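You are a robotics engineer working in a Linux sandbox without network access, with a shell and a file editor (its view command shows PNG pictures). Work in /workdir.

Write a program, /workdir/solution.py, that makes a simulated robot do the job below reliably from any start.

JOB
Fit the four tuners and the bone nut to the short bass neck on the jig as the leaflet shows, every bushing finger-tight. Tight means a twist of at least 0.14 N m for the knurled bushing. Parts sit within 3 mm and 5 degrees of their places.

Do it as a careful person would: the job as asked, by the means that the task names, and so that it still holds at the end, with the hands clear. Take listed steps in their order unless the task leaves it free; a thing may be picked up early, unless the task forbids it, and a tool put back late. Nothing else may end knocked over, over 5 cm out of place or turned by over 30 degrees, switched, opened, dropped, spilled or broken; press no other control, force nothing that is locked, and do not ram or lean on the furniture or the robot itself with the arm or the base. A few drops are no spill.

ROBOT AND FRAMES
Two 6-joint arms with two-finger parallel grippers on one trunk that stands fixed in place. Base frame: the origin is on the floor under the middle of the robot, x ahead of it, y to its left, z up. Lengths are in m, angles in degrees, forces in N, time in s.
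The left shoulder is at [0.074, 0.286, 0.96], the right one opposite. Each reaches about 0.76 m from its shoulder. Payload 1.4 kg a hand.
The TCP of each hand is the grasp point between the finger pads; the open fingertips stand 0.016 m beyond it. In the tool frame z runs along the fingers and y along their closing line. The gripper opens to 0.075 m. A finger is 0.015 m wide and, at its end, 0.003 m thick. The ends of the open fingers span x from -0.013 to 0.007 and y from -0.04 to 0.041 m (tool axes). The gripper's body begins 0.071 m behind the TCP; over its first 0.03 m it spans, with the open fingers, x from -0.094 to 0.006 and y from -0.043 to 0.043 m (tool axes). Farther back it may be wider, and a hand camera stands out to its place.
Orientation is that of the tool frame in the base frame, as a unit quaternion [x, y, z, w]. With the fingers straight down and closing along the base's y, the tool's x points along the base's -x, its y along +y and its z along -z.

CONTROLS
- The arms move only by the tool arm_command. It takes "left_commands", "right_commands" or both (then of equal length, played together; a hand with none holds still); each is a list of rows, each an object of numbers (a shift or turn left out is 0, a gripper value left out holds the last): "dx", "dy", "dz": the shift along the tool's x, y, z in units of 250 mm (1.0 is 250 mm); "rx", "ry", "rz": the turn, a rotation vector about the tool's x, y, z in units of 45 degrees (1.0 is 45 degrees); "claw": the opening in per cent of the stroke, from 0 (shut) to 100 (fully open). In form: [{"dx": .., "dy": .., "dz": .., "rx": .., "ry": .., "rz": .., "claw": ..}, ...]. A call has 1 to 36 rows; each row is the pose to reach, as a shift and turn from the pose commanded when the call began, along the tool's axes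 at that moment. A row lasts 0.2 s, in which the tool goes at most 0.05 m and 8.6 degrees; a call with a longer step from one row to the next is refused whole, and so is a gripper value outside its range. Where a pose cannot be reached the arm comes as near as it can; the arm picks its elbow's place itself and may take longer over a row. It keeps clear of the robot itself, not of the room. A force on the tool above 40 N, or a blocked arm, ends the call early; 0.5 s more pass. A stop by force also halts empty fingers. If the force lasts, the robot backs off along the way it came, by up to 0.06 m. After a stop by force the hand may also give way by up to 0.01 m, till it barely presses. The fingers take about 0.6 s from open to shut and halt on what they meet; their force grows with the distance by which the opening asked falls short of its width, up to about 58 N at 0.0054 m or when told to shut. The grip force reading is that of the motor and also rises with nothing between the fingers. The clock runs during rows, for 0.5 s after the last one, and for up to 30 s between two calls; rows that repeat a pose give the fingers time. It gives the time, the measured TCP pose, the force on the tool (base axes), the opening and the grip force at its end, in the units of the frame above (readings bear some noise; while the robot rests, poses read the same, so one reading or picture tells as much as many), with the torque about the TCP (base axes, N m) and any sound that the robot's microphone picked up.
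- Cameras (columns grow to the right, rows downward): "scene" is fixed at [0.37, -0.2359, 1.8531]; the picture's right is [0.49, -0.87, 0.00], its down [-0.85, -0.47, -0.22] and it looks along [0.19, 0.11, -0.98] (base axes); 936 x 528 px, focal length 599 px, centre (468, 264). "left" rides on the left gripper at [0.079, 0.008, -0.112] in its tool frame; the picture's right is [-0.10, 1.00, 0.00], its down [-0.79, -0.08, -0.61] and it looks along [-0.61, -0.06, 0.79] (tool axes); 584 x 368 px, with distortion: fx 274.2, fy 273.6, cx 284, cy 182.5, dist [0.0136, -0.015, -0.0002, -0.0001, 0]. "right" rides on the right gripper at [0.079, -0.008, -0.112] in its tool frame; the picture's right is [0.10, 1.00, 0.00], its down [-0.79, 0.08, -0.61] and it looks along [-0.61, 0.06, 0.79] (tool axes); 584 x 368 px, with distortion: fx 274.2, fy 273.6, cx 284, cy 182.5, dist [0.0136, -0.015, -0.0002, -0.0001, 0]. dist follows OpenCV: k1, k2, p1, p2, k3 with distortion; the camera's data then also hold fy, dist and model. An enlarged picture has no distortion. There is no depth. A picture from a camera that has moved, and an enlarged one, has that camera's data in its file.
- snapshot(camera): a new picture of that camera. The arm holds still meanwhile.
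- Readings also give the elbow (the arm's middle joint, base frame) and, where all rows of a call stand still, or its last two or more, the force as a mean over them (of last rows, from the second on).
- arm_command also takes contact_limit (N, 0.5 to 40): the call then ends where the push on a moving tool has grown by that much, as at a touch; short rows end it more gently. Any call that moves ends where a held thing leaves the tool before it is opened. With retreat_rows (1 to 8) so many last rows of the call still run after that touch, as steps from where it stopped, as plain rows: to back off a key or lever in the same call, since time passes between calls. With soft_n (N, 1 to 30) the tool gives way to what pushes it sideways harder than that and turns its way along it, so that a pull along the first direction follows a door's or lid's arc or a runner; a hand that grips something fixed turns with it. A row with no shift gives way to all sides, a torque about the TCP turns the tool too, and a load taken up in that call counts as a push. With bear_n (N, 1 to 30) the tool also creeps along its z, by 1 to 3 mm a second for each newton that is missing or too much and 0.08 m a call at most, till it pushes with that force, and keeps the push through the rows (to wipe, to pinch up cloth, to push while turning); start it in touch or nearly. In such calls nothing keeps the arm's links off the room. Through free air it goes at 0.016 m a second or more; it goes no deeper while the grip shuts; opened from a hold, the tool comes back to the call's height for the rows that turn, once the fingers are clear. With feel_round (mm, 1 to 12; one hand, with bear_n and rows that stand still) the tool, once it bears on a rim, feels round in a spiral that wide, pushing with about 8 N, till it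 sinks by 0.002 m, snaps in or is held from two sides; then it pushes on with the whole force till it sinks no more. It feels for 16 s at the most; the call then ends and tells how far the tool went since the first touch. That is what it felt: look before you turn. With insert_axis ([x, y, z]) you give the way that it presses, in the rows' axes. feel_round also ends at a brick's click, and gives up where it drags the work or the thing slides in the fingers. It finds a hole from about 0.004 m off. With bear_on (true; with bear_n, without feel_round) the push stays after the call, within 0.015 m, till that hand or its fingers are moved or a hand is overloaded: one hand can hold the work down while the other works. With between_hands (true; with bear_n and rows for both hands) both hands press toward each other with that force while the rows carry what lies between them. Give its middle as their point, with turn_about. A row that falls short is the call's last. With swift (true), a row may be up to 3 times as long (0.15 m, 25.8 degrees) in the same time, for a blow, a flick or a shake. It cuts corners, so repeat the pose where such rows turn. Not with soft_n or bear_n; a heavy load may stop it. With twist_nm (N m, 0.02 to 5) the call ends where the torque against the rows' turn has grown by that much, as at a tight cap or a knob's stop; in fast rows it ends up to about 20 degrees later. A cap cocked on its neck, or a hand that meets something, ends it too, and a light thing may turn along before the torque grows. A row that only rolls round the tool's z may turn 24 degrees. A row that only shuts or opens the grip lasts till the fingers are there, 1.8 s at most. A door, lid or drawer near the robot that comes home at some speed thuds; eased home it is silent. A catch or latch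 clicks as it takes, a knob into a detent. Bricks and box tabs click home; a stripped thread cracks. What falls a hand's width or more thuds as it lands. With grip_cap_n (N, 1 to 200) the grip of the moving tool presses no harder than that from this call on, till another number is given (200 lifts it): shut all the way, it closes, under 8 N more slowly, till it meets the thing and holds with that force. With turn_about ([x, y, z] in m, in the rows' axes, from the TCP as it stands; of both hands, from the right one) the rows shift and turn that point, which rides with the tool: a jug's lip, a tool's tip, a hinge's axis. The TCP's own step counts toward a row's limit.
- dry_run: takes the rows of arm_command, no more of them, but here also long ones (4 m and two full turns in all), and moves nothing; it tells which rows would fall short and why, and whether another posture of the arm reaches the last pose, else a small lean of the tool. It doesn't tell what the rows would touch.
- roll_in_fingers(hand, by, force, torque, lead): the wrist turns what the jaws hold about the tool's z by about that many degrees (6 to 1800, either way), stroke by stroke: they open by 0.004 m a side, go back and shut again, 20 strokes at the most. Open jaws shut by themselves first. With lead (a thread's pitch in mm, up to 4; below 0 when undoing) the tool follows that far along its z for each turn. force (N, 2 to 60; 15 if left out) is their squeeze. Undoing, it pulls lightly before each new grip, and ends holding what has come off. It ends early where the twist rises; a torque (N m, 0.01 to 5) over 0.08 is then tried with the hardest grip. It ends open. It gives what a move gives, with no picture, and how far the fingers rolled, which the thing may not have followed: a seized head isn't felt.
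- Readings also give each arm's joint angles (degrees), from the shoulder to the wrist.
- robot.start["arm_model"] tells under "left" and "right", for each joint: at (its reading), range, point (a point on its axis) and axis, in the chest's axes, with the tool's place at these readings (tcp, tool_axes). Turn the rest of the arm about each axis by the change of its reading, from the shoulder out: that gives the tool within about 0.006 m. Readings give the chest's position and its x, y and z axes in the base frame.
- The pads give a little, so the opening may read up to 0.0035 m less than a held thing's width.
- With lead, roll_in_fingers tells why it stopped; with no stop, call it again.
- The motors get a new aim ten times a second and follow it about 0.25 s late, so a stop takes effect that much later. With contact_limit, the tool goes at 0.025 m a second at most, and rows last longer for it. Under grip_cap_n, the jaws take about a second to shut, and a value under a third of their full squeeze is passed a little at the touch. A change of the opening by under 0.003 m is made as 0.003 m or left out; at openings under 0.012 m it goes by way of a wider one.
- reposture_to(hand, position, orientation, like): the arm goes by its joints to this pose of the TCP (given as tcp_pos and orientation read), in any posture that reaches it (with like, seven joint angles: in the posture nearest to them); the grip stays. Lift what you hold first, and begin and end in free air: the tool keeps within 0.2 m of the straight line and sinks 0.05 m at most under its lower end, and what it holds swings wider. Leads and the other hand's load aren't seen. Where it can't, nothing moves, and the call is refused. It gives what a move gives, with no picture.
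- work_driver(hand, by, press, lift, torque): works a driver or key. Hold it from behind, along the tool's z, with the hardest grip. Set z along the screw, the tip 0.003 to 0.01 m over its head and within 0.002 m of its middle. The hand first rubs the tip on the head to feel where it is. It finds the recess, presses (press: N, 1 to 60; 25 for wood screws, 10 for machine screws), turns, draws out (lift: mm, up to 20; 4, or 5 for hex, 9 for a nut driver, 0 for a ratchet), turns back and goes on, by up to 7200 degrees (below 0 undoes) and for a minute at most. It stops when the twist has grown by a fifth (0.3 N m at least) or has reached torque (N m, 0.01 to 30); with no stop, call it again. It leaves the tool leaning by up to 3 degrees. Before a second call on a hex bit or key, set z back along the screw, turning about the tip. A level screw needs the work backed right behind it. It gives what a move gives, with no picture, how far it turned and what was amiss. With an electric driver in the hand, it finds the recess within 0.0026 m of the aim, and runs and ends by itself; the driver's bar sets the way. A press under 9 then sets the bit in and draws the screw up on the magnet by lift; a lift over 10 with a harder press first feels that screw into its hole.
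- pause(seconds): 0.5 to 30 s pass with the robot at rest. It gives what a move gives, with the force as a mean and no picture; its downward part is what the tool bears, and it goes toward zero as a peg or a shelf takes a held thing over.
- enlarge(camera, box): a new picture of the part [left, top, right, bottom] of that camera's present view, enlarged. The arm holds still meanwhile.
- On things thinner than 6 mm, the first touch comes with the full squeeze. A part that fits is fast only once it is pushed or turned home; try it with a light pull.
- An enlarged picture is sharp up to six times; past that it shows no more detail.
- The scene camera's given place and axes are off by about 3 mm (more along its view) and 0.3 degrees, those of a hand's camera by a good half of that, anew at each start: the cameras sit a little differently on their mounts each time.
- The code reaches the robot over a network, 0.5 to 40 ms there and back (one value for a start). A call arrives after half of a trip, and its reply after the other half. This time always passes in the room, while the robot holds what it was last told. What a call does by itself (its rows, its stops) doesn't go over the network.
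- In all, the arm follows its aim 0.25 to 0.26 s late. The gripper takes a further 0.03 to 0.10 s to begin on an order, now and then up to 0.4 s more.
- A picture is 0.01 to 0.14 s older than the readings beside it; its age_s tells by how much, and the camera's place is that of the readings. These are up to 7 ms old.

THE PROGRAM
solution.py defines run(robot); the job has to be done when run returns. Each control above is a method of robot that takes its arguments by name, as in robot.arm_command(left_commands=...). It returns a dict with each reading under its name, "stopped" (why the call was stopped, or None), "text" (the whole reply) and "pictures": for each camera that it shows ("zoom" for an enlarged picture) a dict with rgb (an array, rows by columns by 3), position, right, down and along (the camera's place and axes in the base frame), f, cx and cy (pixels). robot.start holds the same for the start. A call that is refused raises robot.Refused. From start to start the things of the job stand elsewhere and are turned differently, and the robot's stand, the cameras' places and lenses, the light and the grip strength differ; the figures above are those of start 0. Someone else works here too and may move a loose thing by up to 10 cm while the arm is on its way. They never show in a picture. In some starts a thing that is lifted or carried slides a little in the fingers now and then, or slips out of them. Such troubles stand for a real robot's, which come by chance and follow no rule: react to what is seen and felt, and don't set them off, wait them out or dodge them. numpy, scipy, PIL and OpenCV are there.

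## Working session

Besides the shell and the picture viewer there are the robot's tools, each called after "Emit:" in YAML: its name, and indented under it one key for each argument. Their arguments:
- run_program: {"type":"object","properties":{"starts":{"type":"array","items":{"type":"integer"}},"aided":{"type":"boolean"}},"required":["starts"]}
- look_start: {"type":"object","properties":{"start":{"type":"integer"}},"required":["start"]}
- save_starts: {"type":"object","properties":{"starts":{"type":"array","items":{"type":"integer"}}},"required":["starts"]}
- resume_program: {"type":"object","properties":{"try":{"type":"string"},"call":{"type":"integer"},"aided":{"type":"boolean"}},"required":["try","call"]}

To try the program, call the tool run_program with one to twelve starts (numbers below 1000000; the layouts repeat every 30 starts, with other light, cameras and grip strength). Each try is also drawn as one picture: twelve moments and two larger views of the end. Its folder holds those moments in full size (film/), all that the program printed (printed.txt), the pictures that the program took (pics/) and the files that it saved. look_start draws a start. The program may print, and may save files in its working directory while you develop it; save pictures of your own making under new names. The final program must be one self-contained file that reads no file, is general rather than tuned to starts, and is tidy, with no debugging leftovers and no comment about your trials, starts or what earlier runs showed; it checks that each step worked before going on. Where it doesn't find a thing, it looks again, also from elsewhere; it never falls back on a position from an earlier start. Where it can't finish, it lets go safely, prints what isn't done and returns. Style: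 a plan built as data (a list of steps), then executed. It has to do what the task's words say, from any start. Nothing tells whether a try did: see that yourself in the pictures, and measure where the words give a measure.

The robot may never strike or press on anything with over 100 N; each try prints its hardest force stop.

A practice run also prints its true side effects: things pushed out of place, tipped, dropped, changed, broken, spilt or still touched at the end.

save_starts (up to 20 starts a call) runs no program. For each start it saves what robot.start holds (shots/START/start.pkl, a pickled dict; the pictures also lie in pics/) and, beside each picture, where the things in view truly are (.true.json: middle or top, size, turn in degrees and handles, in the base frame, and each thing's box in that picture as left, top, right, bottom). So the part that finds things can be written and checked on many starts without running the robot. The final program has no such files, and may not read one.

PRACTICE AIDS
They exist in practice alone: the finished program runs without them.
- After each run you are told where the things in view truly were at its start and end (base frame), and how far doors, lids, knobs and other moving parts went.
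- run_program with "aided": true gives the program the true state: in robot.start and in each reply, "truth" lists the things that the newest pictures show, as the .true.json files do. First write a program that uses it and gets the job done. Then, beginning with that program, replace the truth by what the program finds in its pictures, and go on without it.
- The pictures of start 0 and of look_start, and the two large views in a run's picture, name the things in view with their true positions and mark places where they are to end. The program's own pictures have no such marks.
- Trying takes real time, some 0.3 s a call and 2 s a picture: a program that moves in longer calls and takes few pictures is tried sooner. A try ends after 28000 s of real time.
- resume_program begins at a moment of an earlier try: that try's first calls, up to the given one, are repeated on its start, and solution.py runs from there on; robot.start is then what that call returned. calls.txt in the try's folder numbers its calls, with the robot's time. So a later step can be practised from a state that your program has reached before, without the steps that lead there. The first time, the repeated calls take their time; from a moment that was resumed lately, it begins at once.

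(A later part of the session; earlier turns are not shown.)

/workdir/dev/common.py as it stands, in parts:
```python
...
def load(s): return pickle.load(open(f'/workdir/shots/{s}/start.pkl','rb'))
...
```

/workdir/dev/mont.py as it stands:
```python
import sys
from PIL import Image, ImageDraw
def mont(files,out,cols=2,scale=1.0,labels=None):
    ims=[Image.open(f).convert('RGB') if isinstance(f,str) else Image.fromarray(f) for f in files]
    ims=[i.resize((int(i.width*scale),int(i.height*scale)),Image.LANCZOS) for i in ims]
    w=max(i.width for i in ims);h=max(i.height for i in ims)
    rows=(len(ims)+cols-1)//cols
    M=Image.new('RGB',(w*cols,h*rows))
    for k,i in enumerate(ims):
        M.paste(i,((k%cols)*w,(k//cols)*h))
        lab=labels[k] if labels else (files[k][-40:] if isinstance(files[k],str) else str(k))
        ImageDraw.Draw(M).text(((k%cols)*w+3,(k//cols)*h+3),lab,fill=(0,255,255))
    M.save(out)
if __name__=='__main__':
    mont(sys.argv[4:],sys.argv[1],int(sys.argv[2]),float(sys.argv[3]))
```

Emit:
run_program:
  starts: [9,14,3]
  aided: true

```text
start 9: the program ran to its end; ended at 194 s after 202 calls; force stops 0; side effects: none; picture: runs/007_start9/film.png
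truly, at the start (base frame, m): short bass neck middle [0.588, 0.002, 0.755], turned -90.0 degrees; bone nut middle [0.524, -0.106, 0.745], turned -13.0 degrees; bass tuner middle [0.48, 0.217, 0.766], turned 96.0 degrees; washer middle [0.483, -0.01, 0.756], turned -90.0 degrees; bass tuner middle [0.488, 0.343, 0.766], turned 116.0 degrees; washer middle [0.483, -0.058, 0.756], turned -90.0 degrees; bass tuner middle [0.489, 0.16, 0.766], turned -76.0 degrees; washer middle [0.483, -0.106, 0.756], turned -90.0 degrees; bass tuner middle [0.49, 0.054, 0.766], turned -105.0 degrees; washer middle [0.483, -0.154, 0.756], turned -90.0 degrees; knurled bushing middle [0.538, -0.474, 0.744], turned 174.0 degrees; knurled bushing middle [0.564, -0.333, 0.744], turned 167.0 degrees; knurled bushing middle [0.429, -0.234, 0.744], turned -103.0 degrees; knurled bushing middle [0.517, -0.333, 0.744], turned -31.0 degrees; washer rest middle [0.483, -0.11, 0.747], turned -90.0 degrees; valve middle [0.568, -0.595, 0.793], turned -90.0 degrees
truly, at the end (base frame, m): short bass neck middle [0.588, 0.002, 0.755], turned -90.0 degrees; bone nut middle [0.524, -0.106, 0.745], turned -13.0 degrees; bass tuner middle [0.48, 0.217, 0.766], turned 96.0 degrees; washer middle [0.483, -0.01, 0.756], turned -90.0 degrees; bass tuner middle [0.488, 0.343, 0.766], turned 116.0 degrees; washer middle [0.483, -0.058, 0.756], turned -90.0 degrees; bass tuner middle [0.489, 0.16, 0.766], turned -76.0 degrees; washer middle [0.483, -0.106, 0.756], turned -90.0 degrees; bass tuner middle [0.49, 0.054, 0.766], turned -105.0 degrees; washer middle [0.483, -0.154, 0.756], turned -90.0 degrees; knurled bushing middle [0.538, -0.474, 0.744], turned 174.0 degrees; knurled bushing middle [0.564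, -0.333, 0.744], turned 167.0 degrees; knurled bushing middle [0.429, -0.234, 0.744], turned -103.0 degrees; knurled bushing middle [0.517, -0.333, 0.744], turned -31.0 degrees

start 14: the program ran to its end; ended at 191 s after 202 calls; force stops 0; side effects: none; picture: runs/007_start14/film.png
truly, at the start (base frame, m): short bass neck middle [0.548, 0.134, 0.755], turned -89.0 degrees; bone nut middle [0.371, -0.074, 0.745], turned 118.0 degrees; bass tuner middle [0.424, 0.435, 0.766], turned -54.0 degrees; washer middle [0.429, 0.102, 0.756], turned -88.0 degrees; bass tuner middle [0.44, 0.353, 0.766], turned -111.0 degrees; washer middle [0.431, 0.054, 0.756], turned -88.0 degrees; bass tuner middle [0.415, 0.295, 0.766], turned -94.0 degrees; washer middle [0.432, 0.006, 0.756], turned -88.0 degrees; bass tuner middle [0.407, 0.186, 0.766], turned 140.0 degrees; washer middle [0.434, -0.041, 0.756], turned -88.0 degrees; knurled bushing middle [0.523, -0.315, 0.744], turned 120.0 degrees; knurled bushing middle [0.38, -0.321, 0.744], turned -125.0 degrees; knurled bushing middle [0.424, -0.227, 0.744], turned 64.0 degrees; knurled bushing middle [0.481, -0.163, 0.744], turned 74.0 degrees; washer rest middle [0.433, 0.003, 0.747], turned -88.0 degrees
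truly, at the end (base frame, m): short bass neck middle [0.548, 0.134, 0.755], turned -89.0 degrees; bone nut middle [0.371, -0.074, 0.745], turned 118.0 degrees; bass tuner middle [0.424, 0.435, 0.766], turned -54.0 degrees; washer middle [0.429, 0.102, 0.756], turned -88.0 degrees; bass tuner middle [0.44, 0.353, 0.766], turned -111.0 degrees; washer middle [0.431, 0.054, 0.756], turned -88.0 degrees; bass tuner middle [0.415, 0.295, 0.766], turned -94.0 degrees; washer middle [0.432, 0.006, 0.756], turned -88.0 degrees; bass tuner middle [0.407, 0.186, 0.766], turned 140.0 degrees; washer middle [0.434, -0.041, 0.756], turned -88.0 degrees; knurled bushing middle [0.523, -0.315, 0.744], turned 120.0 degrees; knurled bushing middle [0.38, -0.321, 0.744], turned -125.0 degrees; knurled bushing middle [0.424, -0.227, 0.744], turned 64.0 degrees; knurled bushing middle [0.481, -0.163, 0.744], turned 74.0 degrees

start 3: the program ran to its end; ended at 189 s after 202 calls; force stops 0; side effects: none; picture: runs/007_start3/film.png
truly, at the start (base frame, m): short bass neck middle [0.486, 0.145, 0.755], turned -89.0 degrees; bone nut middle [0.534, -0.233, 0.745], turned -115.0 degrees; bass tuner middle [0.45, 0.533, 0.766], turned -88.0 degrees; washer middle [0.396, 0.119, 0.756], turned -91.0 degrees; bass tuner middle [0.379, 0.414, 0.766], turned -98.0 degrees; washer middle [0.395, 0.071, 0.756], turned -91.0 degrees; bass tuner middle [0.357, 0.351, 0.766], turned -81.0 degrees; washer middle [0.395, 0.023, 0.756], turned -91.0 degrees; bass tuner middle [0.38, 0.229, 0.766], turned -90.0 degrees; washer middle [0.394, -0.025, 0.756], turned -91.0 degrees; knurled bushing middle [0.327, -0.041, 0.744], turned 102.0 degrees; knurled bushing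 middle [0.354, -0.174, 0.744], turned -150.0 degrees; knurled bushing middle [0.416, -0.195, 0.744], turned -103.0 degrees; knurled bushing middle [0.541, -0.297, 0.744], turned -40.0 degrees; valve middle [0.468, -0.445, 0.793], turned -90.0 degrees; valve holder middle [0.468, -0.445, 0.751], turned -90.0 degrees
truly, at the end (base frame, m): short bass neck middle [0.486, 0.145, 0.755], turned -89.0 degrees; bone nut middle [0.534, -0.233, 0.745], turned -115.0 degrees; bass tuner middle [0.45, 0.533, 0.766], turned -88.0 degrees; washer middle [0.396, 0.119, 0.756], turned -91.0 degrees; bass tuner middle [0.379, 0.414, 0.766], turned -98.0 degrees; washer middle [0.395, 0.071, 0.756], turned -91.0 degrees; bass tuner middle [0.357, 0.351, 0.766], turned -81.0 degrees; washer middle [0.395, 0.023, 0.756], turned -91.0 degrees; bass tuner middle [0.38, 0.229, 0.766], turned -90.0 degrees; washer middle [0.394, -0.025, 0.756], turned -91.0 degrees; knurled bushing middle [0.327, -0.041, 0.744], turned 102.0 degrees; knurled bushing middle [0.354, -0.174, 0.744], turned -150.0 degrees; knurled bushing middle [0.416, -0.195, 0.744], turned -103.0 degrees; knurled bushing middle [0.541, -0.297, 0.744], turned -40.0 degrees; valve middle [0.468, -0.445, 0.793], turned -90.0 degrees; thumb nut middle [0.508, -0.603, 0.895], turned -90.0 degrees
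```

```bash
cd /workdir; ls runs; df -h . | tail -1; du -sh runs
```

```text
001_start0
003_start0
004_start9
005_start14
006_start14
007_start14
007_start3
007_start9
/dev/vda        252G  2.0G   80G   3% /
506M	runs
```

```bash
mkdir -p /workdir/src; cd /workdir/src; cat > 00_head.py <<'EOF'
"""Fits four tuners, their washers and bushings, and the bone nut to a bass neck on its jig.

The parts are found by laying edge models over the pictures.  The same models tell where the
hands truly are, and a filter learns from this how the arms depart from their readings.
The jig stands too far off for an upright hand, so the hands work leaning forward.
"""
import itertools

import cv2
import numpy as np
from scipy.spatial import ConvexHull
from scipy.spatial.transform import Rotation

MM = 0.001
DEG = np.pi / 180
BENCH = 0.74


class Setback(Exception):
    """A step did not do what it should."""


# ---------------------------------------------------------------- poses (4 x 4 matrices)

def shift(x=0.0, y=0.0, z=0.0):
    pose = np.eye(4)
    pose[:3, 3] = x, y, z
    return pose


def turn(axis, degrees):
    i, j = {"x": (1, 2), "y": (2, 0), "z": (0, 1)}[axis]
    pose = np.eye(4)
    pose[i, i] = pose[j, j] = np.cos(degrees * DEG)
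    pose[j, i] = np.sin(degrees * DEG)
    pose[i, j] = -pose[j, i]
    return pose


def inverse(pose):
    out = np.eye(4)
    out[:3, :3] = pose[:3, :3].T
    out[:3, 3] = -pose[:3, :3].T @ pose[:3, 3]
    return out


def apply(pose, points):
    return np.asarray(points, float) @ pose[:3, :3].T + pose[:3, 3]


def motion(twist, pivot):
    """The move that turns by twist[3:] about the pivot and shifts by twist[:3]."""
    pose = np.eye(4)
    pose[:3, :3] = Rotation.from_rotvec(twist[3:]).as_matrix()
    pose[:3, 3] = twist[:3] + pivot - pose[:3, :3] @ pivot
    return pose


def gap(pose, other):
    """The shift and the rotation vector, in base axes, that lead from other to pose."""
    spin = Rotation.from_matrix(pose[:3, :3] @ other[:3, :3].T).as_rotvec()
    return np.r_[pose[:3, 3] - other[:3, 3], spin]


def heading(pose):
    return np.arctan2(pose[1, 0], pose[0, 0]) / DEG


def slant(pose):
    return np.arccos(np.clip(pose[2, 2], -1, 1)) / DEG


def wrap(degrees, period=360):
    return (degrees + period / 2) % period - period / 2


def standing(x, y, yaw=0.0, height=0.0):
    return shift(x, y, BENCH + height) @ turn("z", yaw)


def spread(xy, z, tilt, yaw):
    """Standard deviations of a pose, from millimetres and degrees."""
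    return np.array([xy * MM, xy * MM, z * MM, tilt * DEG, tilt * DEG, yaw * DEG]) + 1e-7


EOF
cat > 10_shapes.py <<'EOF'
# ---------------------------------------------------------------- shapes (in mm)

WALL, WOOD, CHERRY, CORK = (150, 135, 105), (175, 143, 97), (170, 110, 60), (160, 110, 62)
MAPLE, ROSEWOOD, WALNUT = (232, 182, 88), (62, 50, 50), (95, 62, 48)
BLACK, SLATE, SHADOW = (28, 28, 28), (55, 58, 60), (55, 35, 18)
BONE, STEEL, BRASS, MIRROR = (240, 235, 212), (185, 178, 162), (215, 160, 35), None


class Solid:
    """A convex piece of a thing: its face planes, its edges in short lengths and its colour."""

    def __init__(self, corners, colour, traced=True):
        corners = np.asarray(corners, float) * MM
        hull = ConvexHull(corners)
        self.planes, face = np.unique(np.round(hull.equations, 7), axis=0, return_inverse=True)
        self.corners, self.colour, self.traced = corners[hull.vertices], colour, traced
        ends, faces = [], []
        for i, simplex in enumerate(hull.simplices):
            for k, j in enumerate(hull.neighbors[i]):
                if i < j and face[i] != face[j]:
                    a, b = corners[np.delete(simplex, k)]
                    cuts = np.linspace(a, b, int(np.linalg.norm(b - a) / 0.02) + 2)
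                    ends += zip(cuts, cuts[1:])
                    faces += [(face[i], face[j])] * (len(cuts) - 1)
        self.ends, self.faces = np.array(ends), np.array(faces).reshape(-1, 2)
        normals = self.planes[self.faces, :3]
        self.sharp = (normals[:, 0] * normals[:, 1]).sum(1) < 0.5


def prism(outline, low, high, colour, traced=True):
    return Solid([(x, y, z) for x, y in outline for z in (low, high)], colour, traced)


def box(xs, ys, zs, colour, traced=True):
    return Solid(list(itertools.product(xs, ys, zs)), colour, traced)


def lathe(profile, colour, x=0.0, y=0.0, sides=24, traced=True):
    """A round piece with an upright axis, from (diameter, height) pairs."""
    angles = np.arange(sides) * 2 * np.pi / sides
    return Solid([(x + d / 2 * np.cos(a), y + d / 2 * np.sin(a), z)
                  for d, z in profile for a in angles], colour, traced)


def spot(diameter, z, colour, x=0.0, y=0.0, sides=24):
    return lathe([(diameter, z), (diameter, z + 0.06)], colour, x, y, sides)


PITCH = 45.0
BOARD, RIM, CASE, HEAD, HEEL_REST = 18.0, 25.0, 12.0, 14.0, 6.0
POST_TOP, SHOULDER = 52.0, 37.0
HEAD_BACK = CASE - HEEL_REST
HEAD_FACE, FRETBOARD = HEAD_BACK + HEAD, 29.0
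NECK_AXIS, NUT_FACE, SLOT, NECK_END = -13.0, -183.4, -180.4, -556.0
WASHER_LEVEL, WASHER_THICK, BUSHING_HIGH, NUT_HIGH = 15.0, 2.0, 9.0, 11.0


def half_width(y):
    return 19.0 + 9.25 * (y - NUT_FACE) / (NECK_END - NUT_FACE)


def jig_shape():
    """The origin is on the bench under the first pocket; the pockets follow along -y."""
    solids = [box((-51.5, 63.0), (39.3, -569.0), (0, BOARD), CHERRY),
              box((-46.5, 23.5), (-491.0, -550.0), (BOARD, BOARD + HEEL_REST), CORK)]
    for x, y in itertools.product((-40.0, 51.5), (28.0, -561.0)):
        solids.append(lathe([(8, BOARD), (5, BOARD + 1.5)], STEEL, x, y, 12))
    for y in -PITCH * np.arange(4):
        high = (BOARD, RIM)
        solids.append(box((-19.6, -16.0), (y - 17.3, y + 17.3), high, SLATE))
        for side in (-1, 1):
            solids.append(box((-19.6, 19.6), (y + side * 13.8, y + side * 17.3), high, SLATE))
            solids.append(box((16.0, 19.6), (y + side * 5.6, y + side * 17.3), high, SLATE))
    return solids


def neck_shape():
    """The origin is under the first hole, level with the back of the heel."""
    def strip(start, end):
        return [(NECK_AXIS + side * half_width(y), y) for y in (start, end) for side in (-1, 1)]

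    head = [(17.3, 25.5), (-16.1, 27.0), (-45.9, -11.1), (-52.5, -127.9), (-31.5, -172.2),
            (6.5, -172.2), (17.8, -149.8)]
    back = [(NECK_AXIS + half_width(y) * np.cos(a), y, 24 - 22 * np.sin(a))
            for y in (-172.5, -470.0) for a in np.linspace(0, np.pi, 9)]
    solids = [prism(head, HEAD_BACK, HEAD_FACE, MAPLE),
              prism(strip(NUT_FACE, NECK_END), 24, FRETBOARD, ROSEWOOD),
              prism(strip(-173.0, -177.3), 24, FRETBOARD, ROSEWOOD),
              Solid(back, MAPLE, traced=False),
              prism(strip(-470.0, NECK_END), 0, 24, MAPLE, traced=False)]
    solids += [spot(13.2, HEAD_FACE, SHADOW, 0, -PITCH * i) for i in range(4)]
    frets = NUT_FACE - 560.0 * (1 - 0.5 ** (np.arange(19) / 12))
    solids += [prism(strip(y + 0.8, y - 0.8), FRETBOARD, FRETBOARD + 0.4, BONE) for y in frets[1:]]
    return solids


def tuner_shape():
    """The origin is under the post; the key points along x."""
    key = [(30, -6.5), (30, 6.5), (44, 14.5), (55.5, 8.3), (55.5, -8.3), (44, -14.5)]
    case = [(sx * (14.7 - a), sy * (13 - b)) for sx in (-1, 1) for sy in (-1, 1)
            for a, b in ((0, 1.5), (1.5, 0))]
    return [prism(case, 0, CASE, STEEL), prism(key, 4.5, 7.5, STEEL),
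            box((14.7, 30), (-2.2, 2.2), (4.5, 7.5), STEEL, traced=False),
            lathe([(12, CASE), (12, SHOULDER - 1.5), (9, SHOULDER)], MIRROR),
            lathe([(9, SHOULDER), (9, POST_TOP - 2), (6.5, POST_TOP)], MIRROR)]


def rest_shape():
    """The origin is on the bench under the first washer; the others follow along -y."""
    return [box((-22, 22), (25, -225), (0, 7), WALNUT),
            box((-2.5, 2.5), (20, -164), (7, WASHER_LEVEL), WALNUT, traced=False)]


def ring_shape(outer, inner, high, colour, hollow):
    return [lathe([(outer, 0), (outer, high)], colour, sides=32), spot(inner, high, hollow)]


SHAPES = {
    "jig": jig_shape(),
    "neck": neck_shape(),
    "tuner": tuner_shape(),
    "rest": rest_shape(),
    "washer": ring_shape(24, 13.4, WASHER_THICK, BLACK, WALNUT),
    "bushing": ring_shape(21, 13, BUSHING_HIGH, BRASS, (90, 62, 20)),
    "nut": [box((-19, 19), (-2.5, 2.5), (0, NUT_HIGH), BONE)],
    "bench": [box((-500, 700), (-1500, 1500), (-30, 0), WOOD, traced=False)],
}


class Thing:
    """A shape at a pose."""

    def __init__(self, kind, pose, solids=None):
        self.kind, self.pose, self.solids = kind, pose, solids or SHAPES[kind]

    @property
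    def place(self):
        return self.pose[:3, 3]


EOF
cat > 20_vision.py <<'EOF'
# ---------------------------------------------------------------- laying shapes over pictures

class View:
    """A picture with its camera; the pose's axes are the picture's right, down and along."""

    def __init__(self, picture):
        self.rgb = np.asarray(picture["rgb"], np.float32)
        self.size = np.array(self.rgb.shape[1::-1])
        self.focal = np.array([picture["f"], picture.get("fy", picture["f"])], float)
        self.centre = np.array([picture["cx"], picture["cy"]], float)
        self.bend = np.asarray(picture.get("dist", (0, 0)), float)[:2]
        self.pose = np.eye(4)
        axes = np.stack([picture["right"], picture["down"], picture["along"]], 1)
        self.pose[:3, :3] = Rotation.from_matrix(axes).as_matrix()
        self.pose[:3, 3] = picture["position"]
        self.blurred = {}

    def swell(self, flat):
        r2 = np.minimum((flat ** 2).sum(-1, keepdims=True), 2.0)
        return 1 + r2 * (self.bend[0] + r2 * self.bend[1])

    def depth(self, points):
        return (points - self.pose[:3, 3]) @ self.pose[:3, 2]

    def project(self, points):
        local = (np.asarray(points, float) - self.pose[:3, 3]) @ self.pose[:3, :3]
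        flat = local[..., :2] / np.maximum(local[..., 2:], 1e-3)
        return flat * self.swell(flat) * self.focal + self.centre

    def rays(self, pixels):
        flat = (np.asarray(pixels, float) - self.centre) / self.focal
        flat = flat / self.swell(flat / self.swell(flat))
        return flat @ self.pose[:3, :2].T + self.pose[:3, 2]

    def shows(self, pixels, border=0):
        return ((pixels > border) & (pixels < self.size - border)).all(-1)

    def colours(self, pixels, blur):
        if blur not in self.blurred:
            self.blurred[blur] = cv2.GaussianBlur(self.rgb, (0, 0), blur)
        return cv2.remap(self.blurred[blur], (pixels - 0.5).astype(np.float32), None,
                         cv2.INTER_LINEAR, borderMode=cv2.BORDER_REPLICATE)


def cast(view, things, pixels):
    """What each pixel should show: its depth, the solid's number and its colour (nan: a mirror)."""
    rays = view.rays(pixels)
    depth, owner = np.full(len(rays), 9.0), np.full(len(rays), -1)
    colour = np.tile(np.array(WALL, float), (len(rays), 1))
    number = -1
    for thing in things:
        eye, local = apply(inverse(thing.pose), view.pose[:3, 3]), rays @ thing.pose[:3, :3]
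        for solid in thing.solids:
            number += 1
            corners = apply(thing.pose, solid.corners)
            ahead = view.depth(corners) > 0.01
            if not ahead.any():
                continue
            near = np.arange(len(rays))
            if ahead.all():
                outline = view.project(corners)
                near = near[((pixels > outline.min(0) - 2) & (pixels < outline.max(0) + 2)).all(1)]
            if not len(near):
                continue
            slope = local[near] @ solid.planes[:, :3].T + 1e-12
            meets = -(solid.planes[:, :3] @ eye + solid.planes[:, 3]) / slope
            entries = np.where(slope < 0, meets, -9.0)
            face, entry = entries.argmax(1), entries.max(1)
            hit = (entry < np.where(slope > 0, meets, 9.0).min(1)) & (entry > 0) & (entry < depth[near])
            upward = solid.planes[face[hit], :3] @ thing.pose[2, :3]
            near = near[hit]
            depth[near], owner[near] = entry[hit], number
            shade = (0.65 + 0.35 * upward)[:, None]
            colour[near] = shade * solid.colour if solid.colour else np.nan
    return depth, owner, colour


class Edges:
    """Points on the visible edges of some things, with the change of colour expected at each."""

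    def __init__(self, view, things, others, spacing=4.0):
        ends, owners, number = [np.zeros((0, 2, 3))], [np.zeros((0, 2), int)], -1
        for k, thing in enumerate(things):
            eye = apply(inverse(thing.pose), view.pose[:3, 3])
            for solid in thing.solids:
                number += 1
                if solid.traced:
                    front = (solid.planes[:, :3] @ eye + solid.planes[:, 3] > 0)[solid.faces].sum(1)
                    seen = (front == 1) | ((front == 2) & solid.sharp)
                    ends.append(apply(thing.pose, solid.ends[seen]))
                    owners.append(np.tile([number, k], (seen.sum(), 1)))
        ends, owners = np.concatenate(ends), np.concatenate(owners)
        pixels = view.project(ends)
        keep = (view.depth(ends) > 0.02).all(1) & view.shows(pixels.mean(1), -0.3 * view.size[0])
        ends, owners, run = ends[keep], owners[keep], pixels[keep, 1] - pixels[keep, 0]
        lengths = np.linalg.norm(run, axis=1) + 1e-9
        marks = np.arange(spacing / 2, lengths.sum(), max(spacing, lengths.sum() / 2500))
        piece = np.searchsorted(lengths.cumsum(), marks)
        share = (lengths.cumsum()[piece] - marks) / lengths[piece]
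        points = ends[piece, 1] + share[:, None] * (ends[piece, 0] - ends[piece, 1])
        normals = (run[piece] / lengths[piece, None])[:, ::-1] * [1, -1]
        pixels = view.project(points)
        sides = np.concatenate([pixels + 1.2 * normals, pixels - 1.2 * normals])
        depth, owner, colour = (np.array(np.split(a, 2)) for a in cast(view, things + others, sides))
        own, mirror = owner == owners[piece, 0], np.isnan(colour[..., 0]).any(0)
        hidden = (~own & (depth < view.depth(points) - 0.004 - 3 * view.depth(points) ** 2
                          / view.focal[0] / np.abs(view.pose[2, 3] - points[:, 2]).clip(0.02))).any(0)
        contrast = np.nan_to_num(colour[0] - colour[1])
        strength = np.linalg.norm(contrast, axis=1)
        keep = (view.shows(pixels, 4) & own.any(0) & ~hidden
                & np.where(mirror, ~np.isnan(colour[..., 0]).all(0), strength > 25))
        self.view, self.points, self.normals = view, points[keep], normals[keep]
        self.contrast = (contrast / (strength[:, None] + 1e-9))[keep]
        self.mirror, self.thing = mirror[keep], owners[piece, 1][keep]

    def response(self, change):
        """How well changes of colour (edges by trials by 3) match what is expected, 0 to 1."""
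        signed = np.einsum("ijk,ik->ij", change, self.contrast)
        value = np.where(self.mirror[:, None], 0.7 * np.linalg.norm(change, axis=2), signed)
        return value.clip(0) / (np.abs(value) + 12)

    def scores(self, moves, blur):
        """The mean match of the edges after each of the moves."""
        scores = []
        for some in np.array_split(moves, len(moves) // 400 + 1):
            points = np.einsum("kab,ib->ika", some[:, :3, :3], self.points) + some[:, :3, 3]
            pixels, step = self.view.project(points), blur * self.normals[:, None]
            change = self.view.colours(pixels + step, blur) - self.view.colours(pixels - step, blur)
            scores.append((self.response(0.5 * change) * self.view.shows(pixels)).mean(0))
        return np.concatenate(scores)

    def offsets(self, move, reach):
        """How far along its normal each edge is found, and how clearly."""
        steps = np.arange(-reach - 2, reach + 2.01, 0.5)
        pixels = self.view.project(apply(move, self.points))[:, None] + steps[:, None] * self.normals[:, None]
        along = 1.5 * self.normals[:, None, ::-1] * [1, -1]
        profile = sum(self.view.colours(pixels + k * along, 0.7) for k in (-1, 0, 1)) / 3
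        match, steps = self.response((profile[:, 3:] - profile[:, :-3]) / 1.5), steps[:-3] + 0.75
        left, middle, right = match[:, :-2], match[:, 1:-1], match[:, 2:]
        peaks = np.where((middle >= left) & (middle > right), middle, 0)
        best = (peaks * np.exp(-0.5 * (steps[1:-1] / reach) ** 2)).argmax(1)
        a, b, c = (m[np.arange(len(best)), best] for m in (left, middle, right))
        found = steps[1:-1][best] + 0.25 * ((a - c) / np.minimum(a - 2 * b + c, -1e-6)).clip(-2, 2)
        return found, (2.5 * peaks[np.arange(len(best)), best] - 0.25).clip(0, 1)

    def jacobian(self, move, pivot):
        points = apply(move, self.points)
        here = self.view.project(points)
        slope = np.stack([((self.view.project(points + 1e-5 * axis) - here) * self.normals).sum(1)
                          for axis in np.eye(3)], 1) / 1e-5
        return np.hstack([slope, np.cross(points - pivot, slope)])


class Fit:
    """The move that lays some things over pictures of them, and how well it does.

    sigma holds the move to what is likely; information is what the pictures tell about it,
    and quality the share of the expected edges that is seen.
    """

    def __init__(self, views, things, others, pivot, sigma, reaches=(6, 3, 1.5), start=None):
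        self.move = np.eye(4) if start is None else start
        self.information, self.quality, self.count = np.zeros((6, 6)), 0.0, 0
        self.shares = np.zeros((2, len(things)))
        prior = np.diag(np.asarray(sigma) ** -2.0) if np.ndim(sigma) == 1 else np.linalg.inv(sigma)
        for reach in reaches:
            moved = [Thing(t.kind, self.move @ t.pose, t.solids) for t in things]
            sets = [e for e in (Edges(view, moved, others) for view in views) if len(e.points)]
            if not sets:
                return
            base = inverse(self.move)
            for _ in range(3):
                since, centre = self.move @ base, apply(self.move, pivot)
                found, clear = map(np.concatenate, zip(*(e.offsets(since, reach) for e in sets)))
                jacobian = np.concatenate([e.jacobian(since, centre) for e in sets])
                so_far, step = gap(self.move @ shift(*pivot), shift(*pivot)), np.zeros(6)
                for width in (reach, 0.6 * reach, 0.4 * reach + 0.2):
                    weight = clear / (1 + ((found - jacobian @ step) / width) ** 2) ** 2
                    self.information = jacobian.T @ (jacobian * weight[:, None]) / (2 + reach) ** 2
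                    pull = jacobian.T @ (weight * found) / (2 + reach) ** 2
                    step = np.linalg.solve(self.information + prior, pull - prior @ so_far)
                self.move = motion(step, centre) @ self.move
        seen = clear * np.exp(-0.5 * ((found - jacobian @ step) / 1.2) ** 2)
        owner = np.concatenate([e.thing for e in sets])
        self.shares = np.array([np.bincount(owner, w, len(things)) for w in (seen, None)])
        self.quality, self.count = seen.mean(), len(seen)


def best_fit(views, things, others, pivot, sigma, moves, blur=2.0, tries=3):
    """Tries the moves on the first view and refines the best few that differ."""
    edges = Edges(views[0], things, others)
    if len(edges.points) < 10:
        return Fit(views, things, others, pivot, sigma)
    edges = Edges(views[0], things, others, 4.0 * max(1, len(edges.points) / 250))
    scores, fits = edges.scores(moves, blur), []
    probes = edges.points[::len(edges.points) // 6 + 1]
    places = views[0].project(np.einsum("kab,ib->kia", moves[:, :3, :3], probes) + moves[:, None, :3, 3])
    for _ in range(tries):
        best = scores.argmax()
        if fits and scores[best] < 0.75 * top:
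            break
        top = top if fits else scores[best]
        fits.append(Fit(views, things, others, pivot, sigma, (2 * blur, 3, 1.5), moves[best]))
        scores[np.linalg.norm(places - places[best], axis=2).mean(1) < 3 * blur] = -1
    return max(fits, key=lambda fit: fit.quality * min(1, fit.count / max(f.count for f in fits) / 0.7))


def grid(pivot, axes, spans, steps):
    """Moves along and about the given axes: spans and steps hold three shifts and three turns."""
    ranges = [np.arange(-round(span / step), round(span / step) + 1) * step if span else [0.0]
              for span, step in zip(spans, steps)]
    twists = np.stack(np.meshgrid(*ranges), -1).reshape(-1, 6)
    moves = np.tile(np.eye(4), (len(twists), 1, 1))
    moves[:, :3, :3] = Rotation.from_rotvec(twists[:, 3:] @ axes.T).as_matrix()
    moves[:, :3, 3] = twists[:, :3] @ axes.T + pivot - moves[:, :3, :3] @ pivot
    return moves


EOF
cd ../dev; cat > lib.py <<'EOF'
import glob,pickle,json,time,sys
for _f in sorted(glob.glob('/workdir/src/*.py')): exec(compile(open(_f).read(),_f,'exec'))
from PIL import Image
from mont import mont
np.set_printoptions(linewidth=200,suppress=True,precision=2)
def truth(s): return json.load(open(f'/workdir/shots/{s}/pics/000_scene.true.json'))['things']
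def overlay(view,things,others=(),k=1,crop=None,flip=False,spacing=4):
    im=view.rgb.clip(0,255).astype(np.uint8)
    im=cv2.resize(im,None,fx=k,fy=k,interpolation=cv2.INTER_CUBIC)
    e=Edges(view,list(things),list(others),spacing)
    if len(e.points):
        f,c=e.offsets(np.eye(4),2)
        for p,ff,cc in zip(view.project(e.points),f,c):
            col=(0,255,0) if cc>0.3 and abs(ff)<1 else (255,0,0) if cc>0.3 else (0,80,255)
            x,y=int(p[0]*k),int(p[1]*k); im[max(y-(k>1),0):y+1,max(x-(k>1),0):x+1]=col
    if crop is not None: im=im[crop[1]*k:crop[3]*k,crop[0]*k:crop[2]*k]
    return np.ascontiguousarray(im[::-1,::-1] if flip else im)
def flat(view,z,x0,x1,y0,y1,res):
    X,Y=np.meshgrid(np.arange(x1,x0,-res),np.arange(y1,y0,-res),indexing='ij')
    return view.colours(view.project(np.stack([X,Y,np.full_like(X,z)],-1)),0.3).astype(np.uint8)
def from_truth(T):
    out=[]
    for t in T:
        c=t['centre'];n=t['name'];y=t['yaw']
        if n=='short bass neck': out.append(Thing('neck',standing(c[0],c[1],y+90)@shift(0.0175,0.2645)))
        if n=='bass tuner': out.append(Thing('tuner',standing(c[0],c[1],y+90)@shift(-0.0205)))
        if n=='washer': out.append(Thing('washer',standing(c[0],c[1],0,0.015)))
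        if n=='knurled bushing': out.append(Thing('bushing',standing(c[0],c[1])))
        if n=='bone nut': out.append(Thing('nut',standing(c[0],c[1],y+90)))
    w=[t for t in out if t.kind=='washer']
    out.append(Thing('rest',standing(*w[0].place[:2],np.degrees(np.arctan2(*(w[0].place-w[-1].place)[[1,0]]))-90)))
    return out
BENCHT=Thing('bench',standing(0.6,0))
EOF
cat > t1.py <<'EOF'
from lib import *
ims=[]
for s,j0 in ((9,(0.715,0.262)),(14,(0.664,0.367)),(3,(0.613,0.41))):
    LOG,QL=pickle.load(open(f'../runs/007_start{s}/log.pkl','rb'))
    W=from_truth(truth(s))+[Thing('jig',standing(*j0))]
    tiles=[View(p) for n,c,p,r in LOG if n=='tile']
    for t in W:
        nm={'tuner':'bass tuner','bushing':'knurled bushing','nut':'bone nut','rest':'washer'}.get(t.kind,t.kind)
        V=[View(p) for n,c,p,r in LOG if n==nm]
        v=min(tiles,key=lambda v:np.abs((v.project(apply(t.pose,[0,-0.06*(t.kind in('jig','neck','rest')),0]))-v.size/2)/v.size).max())
        others=[o for o in W if o is not t]+[BENCHT]
        t0=time.time()
        f=best_fit([v],[t],others,t.place,spread(10,0,0,5),grid(t.place,np.eye(3),[.014,.014,0,0,0,2*DEG],[.001,.001,0,0,0,DEG]))
        p0=t.pose;t.pose=f.move@t.pose
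        if t.kind not in('jig','neck','rest'): V=[min(V,key=lambda v:np.linalg.norm(v.project(t.place)-v.size/2))]
        g=Fit(V,[t],others,t.place,spread(3,0,0,3));t.pose=g.move@t.pose
        print(s,t.kind,gap(t.pose,p0)[[0,1,5]]/[MM,MM,DEG],'q %.2f %d %.2f %d'%(f.quality,f.count,g.quality,g.count),'%.1fs'%(time.time()-t0))
    pickle.dump([(t.kind,t.pose) for t in W],open(f'/tmp/world{s}.pkl','wb'))
    if s in(9,14):
        for nm,i in (('jig',0),('jig',2),('neck',0),('neck',4)):
            v=[View(p) for n,c,p,r in LOG if n==nm][i];ims.append(overlay(v,W,[BENCHT],spacing=2))
mont(ims[:4],'/tmp/m1.png',2);mont(ims[4:],'/tmp/m2.png',2)
EOF
python3 t1.py
```

```text
9 neck [ 3.04 -6.93  0.07] q 0.67 586 0.41 5899 0.8s
9 nut [ 3.02 -6.1   0.1 ] q 0.69 50 0.71 116 0.1s
9 tuner [ 3.04 -3.76  1.17] q 0.53 129 0.38 295 0.2s
9 washer [ 2.77 -5.94 -0.02] q 0.77 68 0.77 149 0.1s
9 tuner [ 2.87 -6.59 -0.14] q 0.54 140 0.40 328 0.2s
9 washer [ 2.77 -5.98 -0.01] q 0.69 67 0.73 140 0.1s
9 tuner [ 5.26 -7.35  2.48] q 0.59 129 0.37 301 0.2s
9 washer [ 2.73 -6.01  0.03] q 0.67 66 0.69 137 0.1s
9 tuner [ 4.34 -6.8   0.64] q 0.51 121 0.37 282 0.2s
9 washer [ 2.7  -6.05 -0.03] q 0.64 65 0.69 132 0.1s
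9 bushing [ 3.05 -6.48 -0.08] q 0.92 59 0.75 135 0.1s
9 bushing [ 2.84 -6.92 -0.01] q 0.89 59 0.55 137 0.1s
9 bushing [ 1.77 -6.02  0.  ] q 0.89 61 0.54 140 0.1s
9 bushing [ 2.47 -6.39  0.09] q 0.89 59 0.55 136 0.1s
9 rest [ 3.07 -6.23 -0.02] q 0.93 330 0.77 1958 0.4s
9 jig [-2.04 -3.49 -0.04] q 0.78 1161 0.58 3701 0.6s
14 neck [ 6.61 -1.19 -0.11] q 0.68 385 0.32 5854 0.7s
14 nut [ 4.92 -0.17  0.02] q 0.63 52 0.56 117 0.1s
14 tuner [ 4.55  1.   -2.15] q 0.49 180 0.37 416 0.2s
14 washer [5.15 1.69 0.04] q 0.62 55 0.52 124 0.1s
14 tuner [ 4.3   3.1  -1.28] q 0.56 162 0.34 376 0.2s
14 washer [ 5.24  1.75 -0.06] q 0.60 54 0.50 119 0.1s
14 tuner [ 5.48 -1.43  0.11] q 0.52 157 0.37 360 0.2s
14 washer [ 6.31  1.74 -0.  ] q 0.62 50 0.48 112 0.1s
14 tuner [4.71 0.47 0.81] q 0.58 143 0.48 332 0.2s
14 washer [6.37 0.72 0.  ] q 0.65 49 0.53 108 0.1s
14 bushing [ 7.01  0.5  -0.04] q 0.85 46 0.82 106 0.1s
14 bushing [ 7.46  0.01 -0.05] q 0.85 47 0.80 109 0.1s
14 bushing [6.69 0.47 0.03] q 0.86 49 0.81 114 0.1s
14 bushing [ 6.14  1.48 -0.03] q 0.89 51 0.81 118 0.1s
14 rest [4.87 1.87 0.49] q 0.90 266 0.57 1605 0.4s
14 jig [-0.66 -0.15  0.29] q 0.79 1167 0.60 3134 0.6s
3 neck [ 3.37 -6.19  0.11] q 0.50 1330 0.42 7586 0.9s
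3 nut [ 4.07 -5.79 -0.13] q 0.85 42 0.82 95 0.1s
3 tuner [ 3.02 -5.23 -0.26] q 0.56 109 0.46 254 0.2s
3 washer [-1.61 -5.83 -0.04] q 0.55 56 0.31 127 0.1s
3 tuner [ 4.43 -4.64 -1.53] q 0.61 109 0.40 251 0.1s
3 washer [ 3.85 -5.89 -0.01] q 0.64 56 0.60 124 0.1s
3 tuner [ 3.11 -5.88 -0.8 ] q 0.59 111 0.44 253 0.1s
3 washer [ 3.17 -5.92 -0.02] q 0.64 56 0.60 125 0.1s
3 tuner [ 4.24 -6.31  1.13] q 0.60 107 0.40 251 0.1s
3 washer [ 3.51 -5.93 -0.03] q 0.64 56 0.60 123 0.1s
3 bushing [ 3.52 -6.32  0.  ] q 0.93 52 0.68 119 0.1s
3 bushing [ 3.78 -6.78 -0.04] q 0.93 52 0.65 120 0.1s
3 bushing [ 3.54 -6.16  0.05] q 0.93 51 0.67 117 0.1s
3 bushing [ 4.49 -5.86  0.04] q 0.95 50 0.72 115 0.1s
3 rest [ 3.56 -5.95  0.01] q 0.97 268 0.86 2155 0.4s
3 jig [-0.93 -0.61  0.17] q 0.85 1058 0.69 4300 0.7s
```

```bash
cd /workdir && ls -la . src dev runs && wc -l src/*.py dev/*.py
```

```text
.:
total 44
drwxr-xr-x  8 agent agent 4096 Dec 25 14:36 .
drwxr-xr-x 22 root  root  4096 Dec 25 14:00 ..
drwxr-xr-x  2 agent agent 4096 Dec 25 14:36 dev
drwxr-xr-x  2 agent agent 4096 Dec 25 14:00 pics
drwxr-xr-x 10 agent agent 4096 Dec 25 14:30 runs
drwxr-xr-x 22 agent agent 4096 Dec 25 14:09 shots
-rw-r--r--  1 agent agent 5932 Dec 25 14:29 solution.py
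drwxr-xr-x  2 agent agent 4096 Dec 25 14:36 src
drwxr-xr-x  3 agent agent 4096 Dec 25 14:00 start0

dev:
total 40
drwxr-xr-x 2 agent agent 4096 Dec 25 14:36 .
drwxr-xr-x 8 agent agent 4096 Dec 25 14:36 ..
-rw-r--r-- 1 agent agent 2231 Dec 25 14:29 base.py
-rw-r--r-- 1 agent agent  934 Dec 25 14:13 common.py
-rw-r--r-- 1 agent agent  118 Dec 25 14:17 hdr.py
-rw-r--r-- 1 agent agent 1491 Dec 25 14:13 kin.py
-rw-r--r-- 1 agent agent 1936 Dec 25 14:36 lib.py
-rw-r--r-- 1 agent agent  580 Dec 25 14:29 mock.py
-rw-r--r-- 1 agent agent  777 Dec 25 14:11 mont.py
-rw-r--r-- 1 agent agent 1480 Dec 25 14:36 t1.py

runs:
total 40
drwxr-xr-x 10 agent agent 4096 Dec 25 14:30 .
drwxr-xr-x  8 agent agent 4096 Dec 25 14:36 ..
drwxr-xr-x  4 agent agent 4096 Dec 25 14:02 001_start0
drwxr-xr-x  4 agent agent 4096 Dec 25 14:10 003_start0
drwxr-xr-x  4 agent agent 4096 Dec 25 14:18 004_start9
drwxr-xr-x  4 agent agent 4096 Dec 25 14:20 005_start14
drwxr-xr-x  4 agent agent 4096 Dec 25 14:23 006_start14
drwxr-xr-x  4 agent agent 4096 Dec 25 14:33 007_start14
drwxr-xr-x  4 agent agent 4096 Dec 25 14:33 007_start3
drwxr-xr-x  4 agent agent 4096 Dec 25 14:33 007_start9

src:
total 32
drwxr-xr-x 2 agent agent  4096 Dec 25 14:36 .
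drwxr-xr-x 8 agent agent  4096 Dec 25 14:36 ..
-rw-r--r-- 1 agent agent  2308 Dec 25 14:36 00_head.py
-rw-r--r-- 1 agent agent  6106 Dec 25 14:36 10_shapes.py
-rw-r--r-- 1 agent agent 12007 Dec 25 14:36 20_vision.py
   85 src/00_head.py
  140 src/10_shapes.py
  218 src/20_vision.py
   44 dev/base.py
   17 dev/common.py
    4 dev/hdr.py
   33 dev/kin.py
   33 dev/lib.py
   11 dev/mock.py
   15 dev/mont.py
   22 dev/t1.py
  622 total
```

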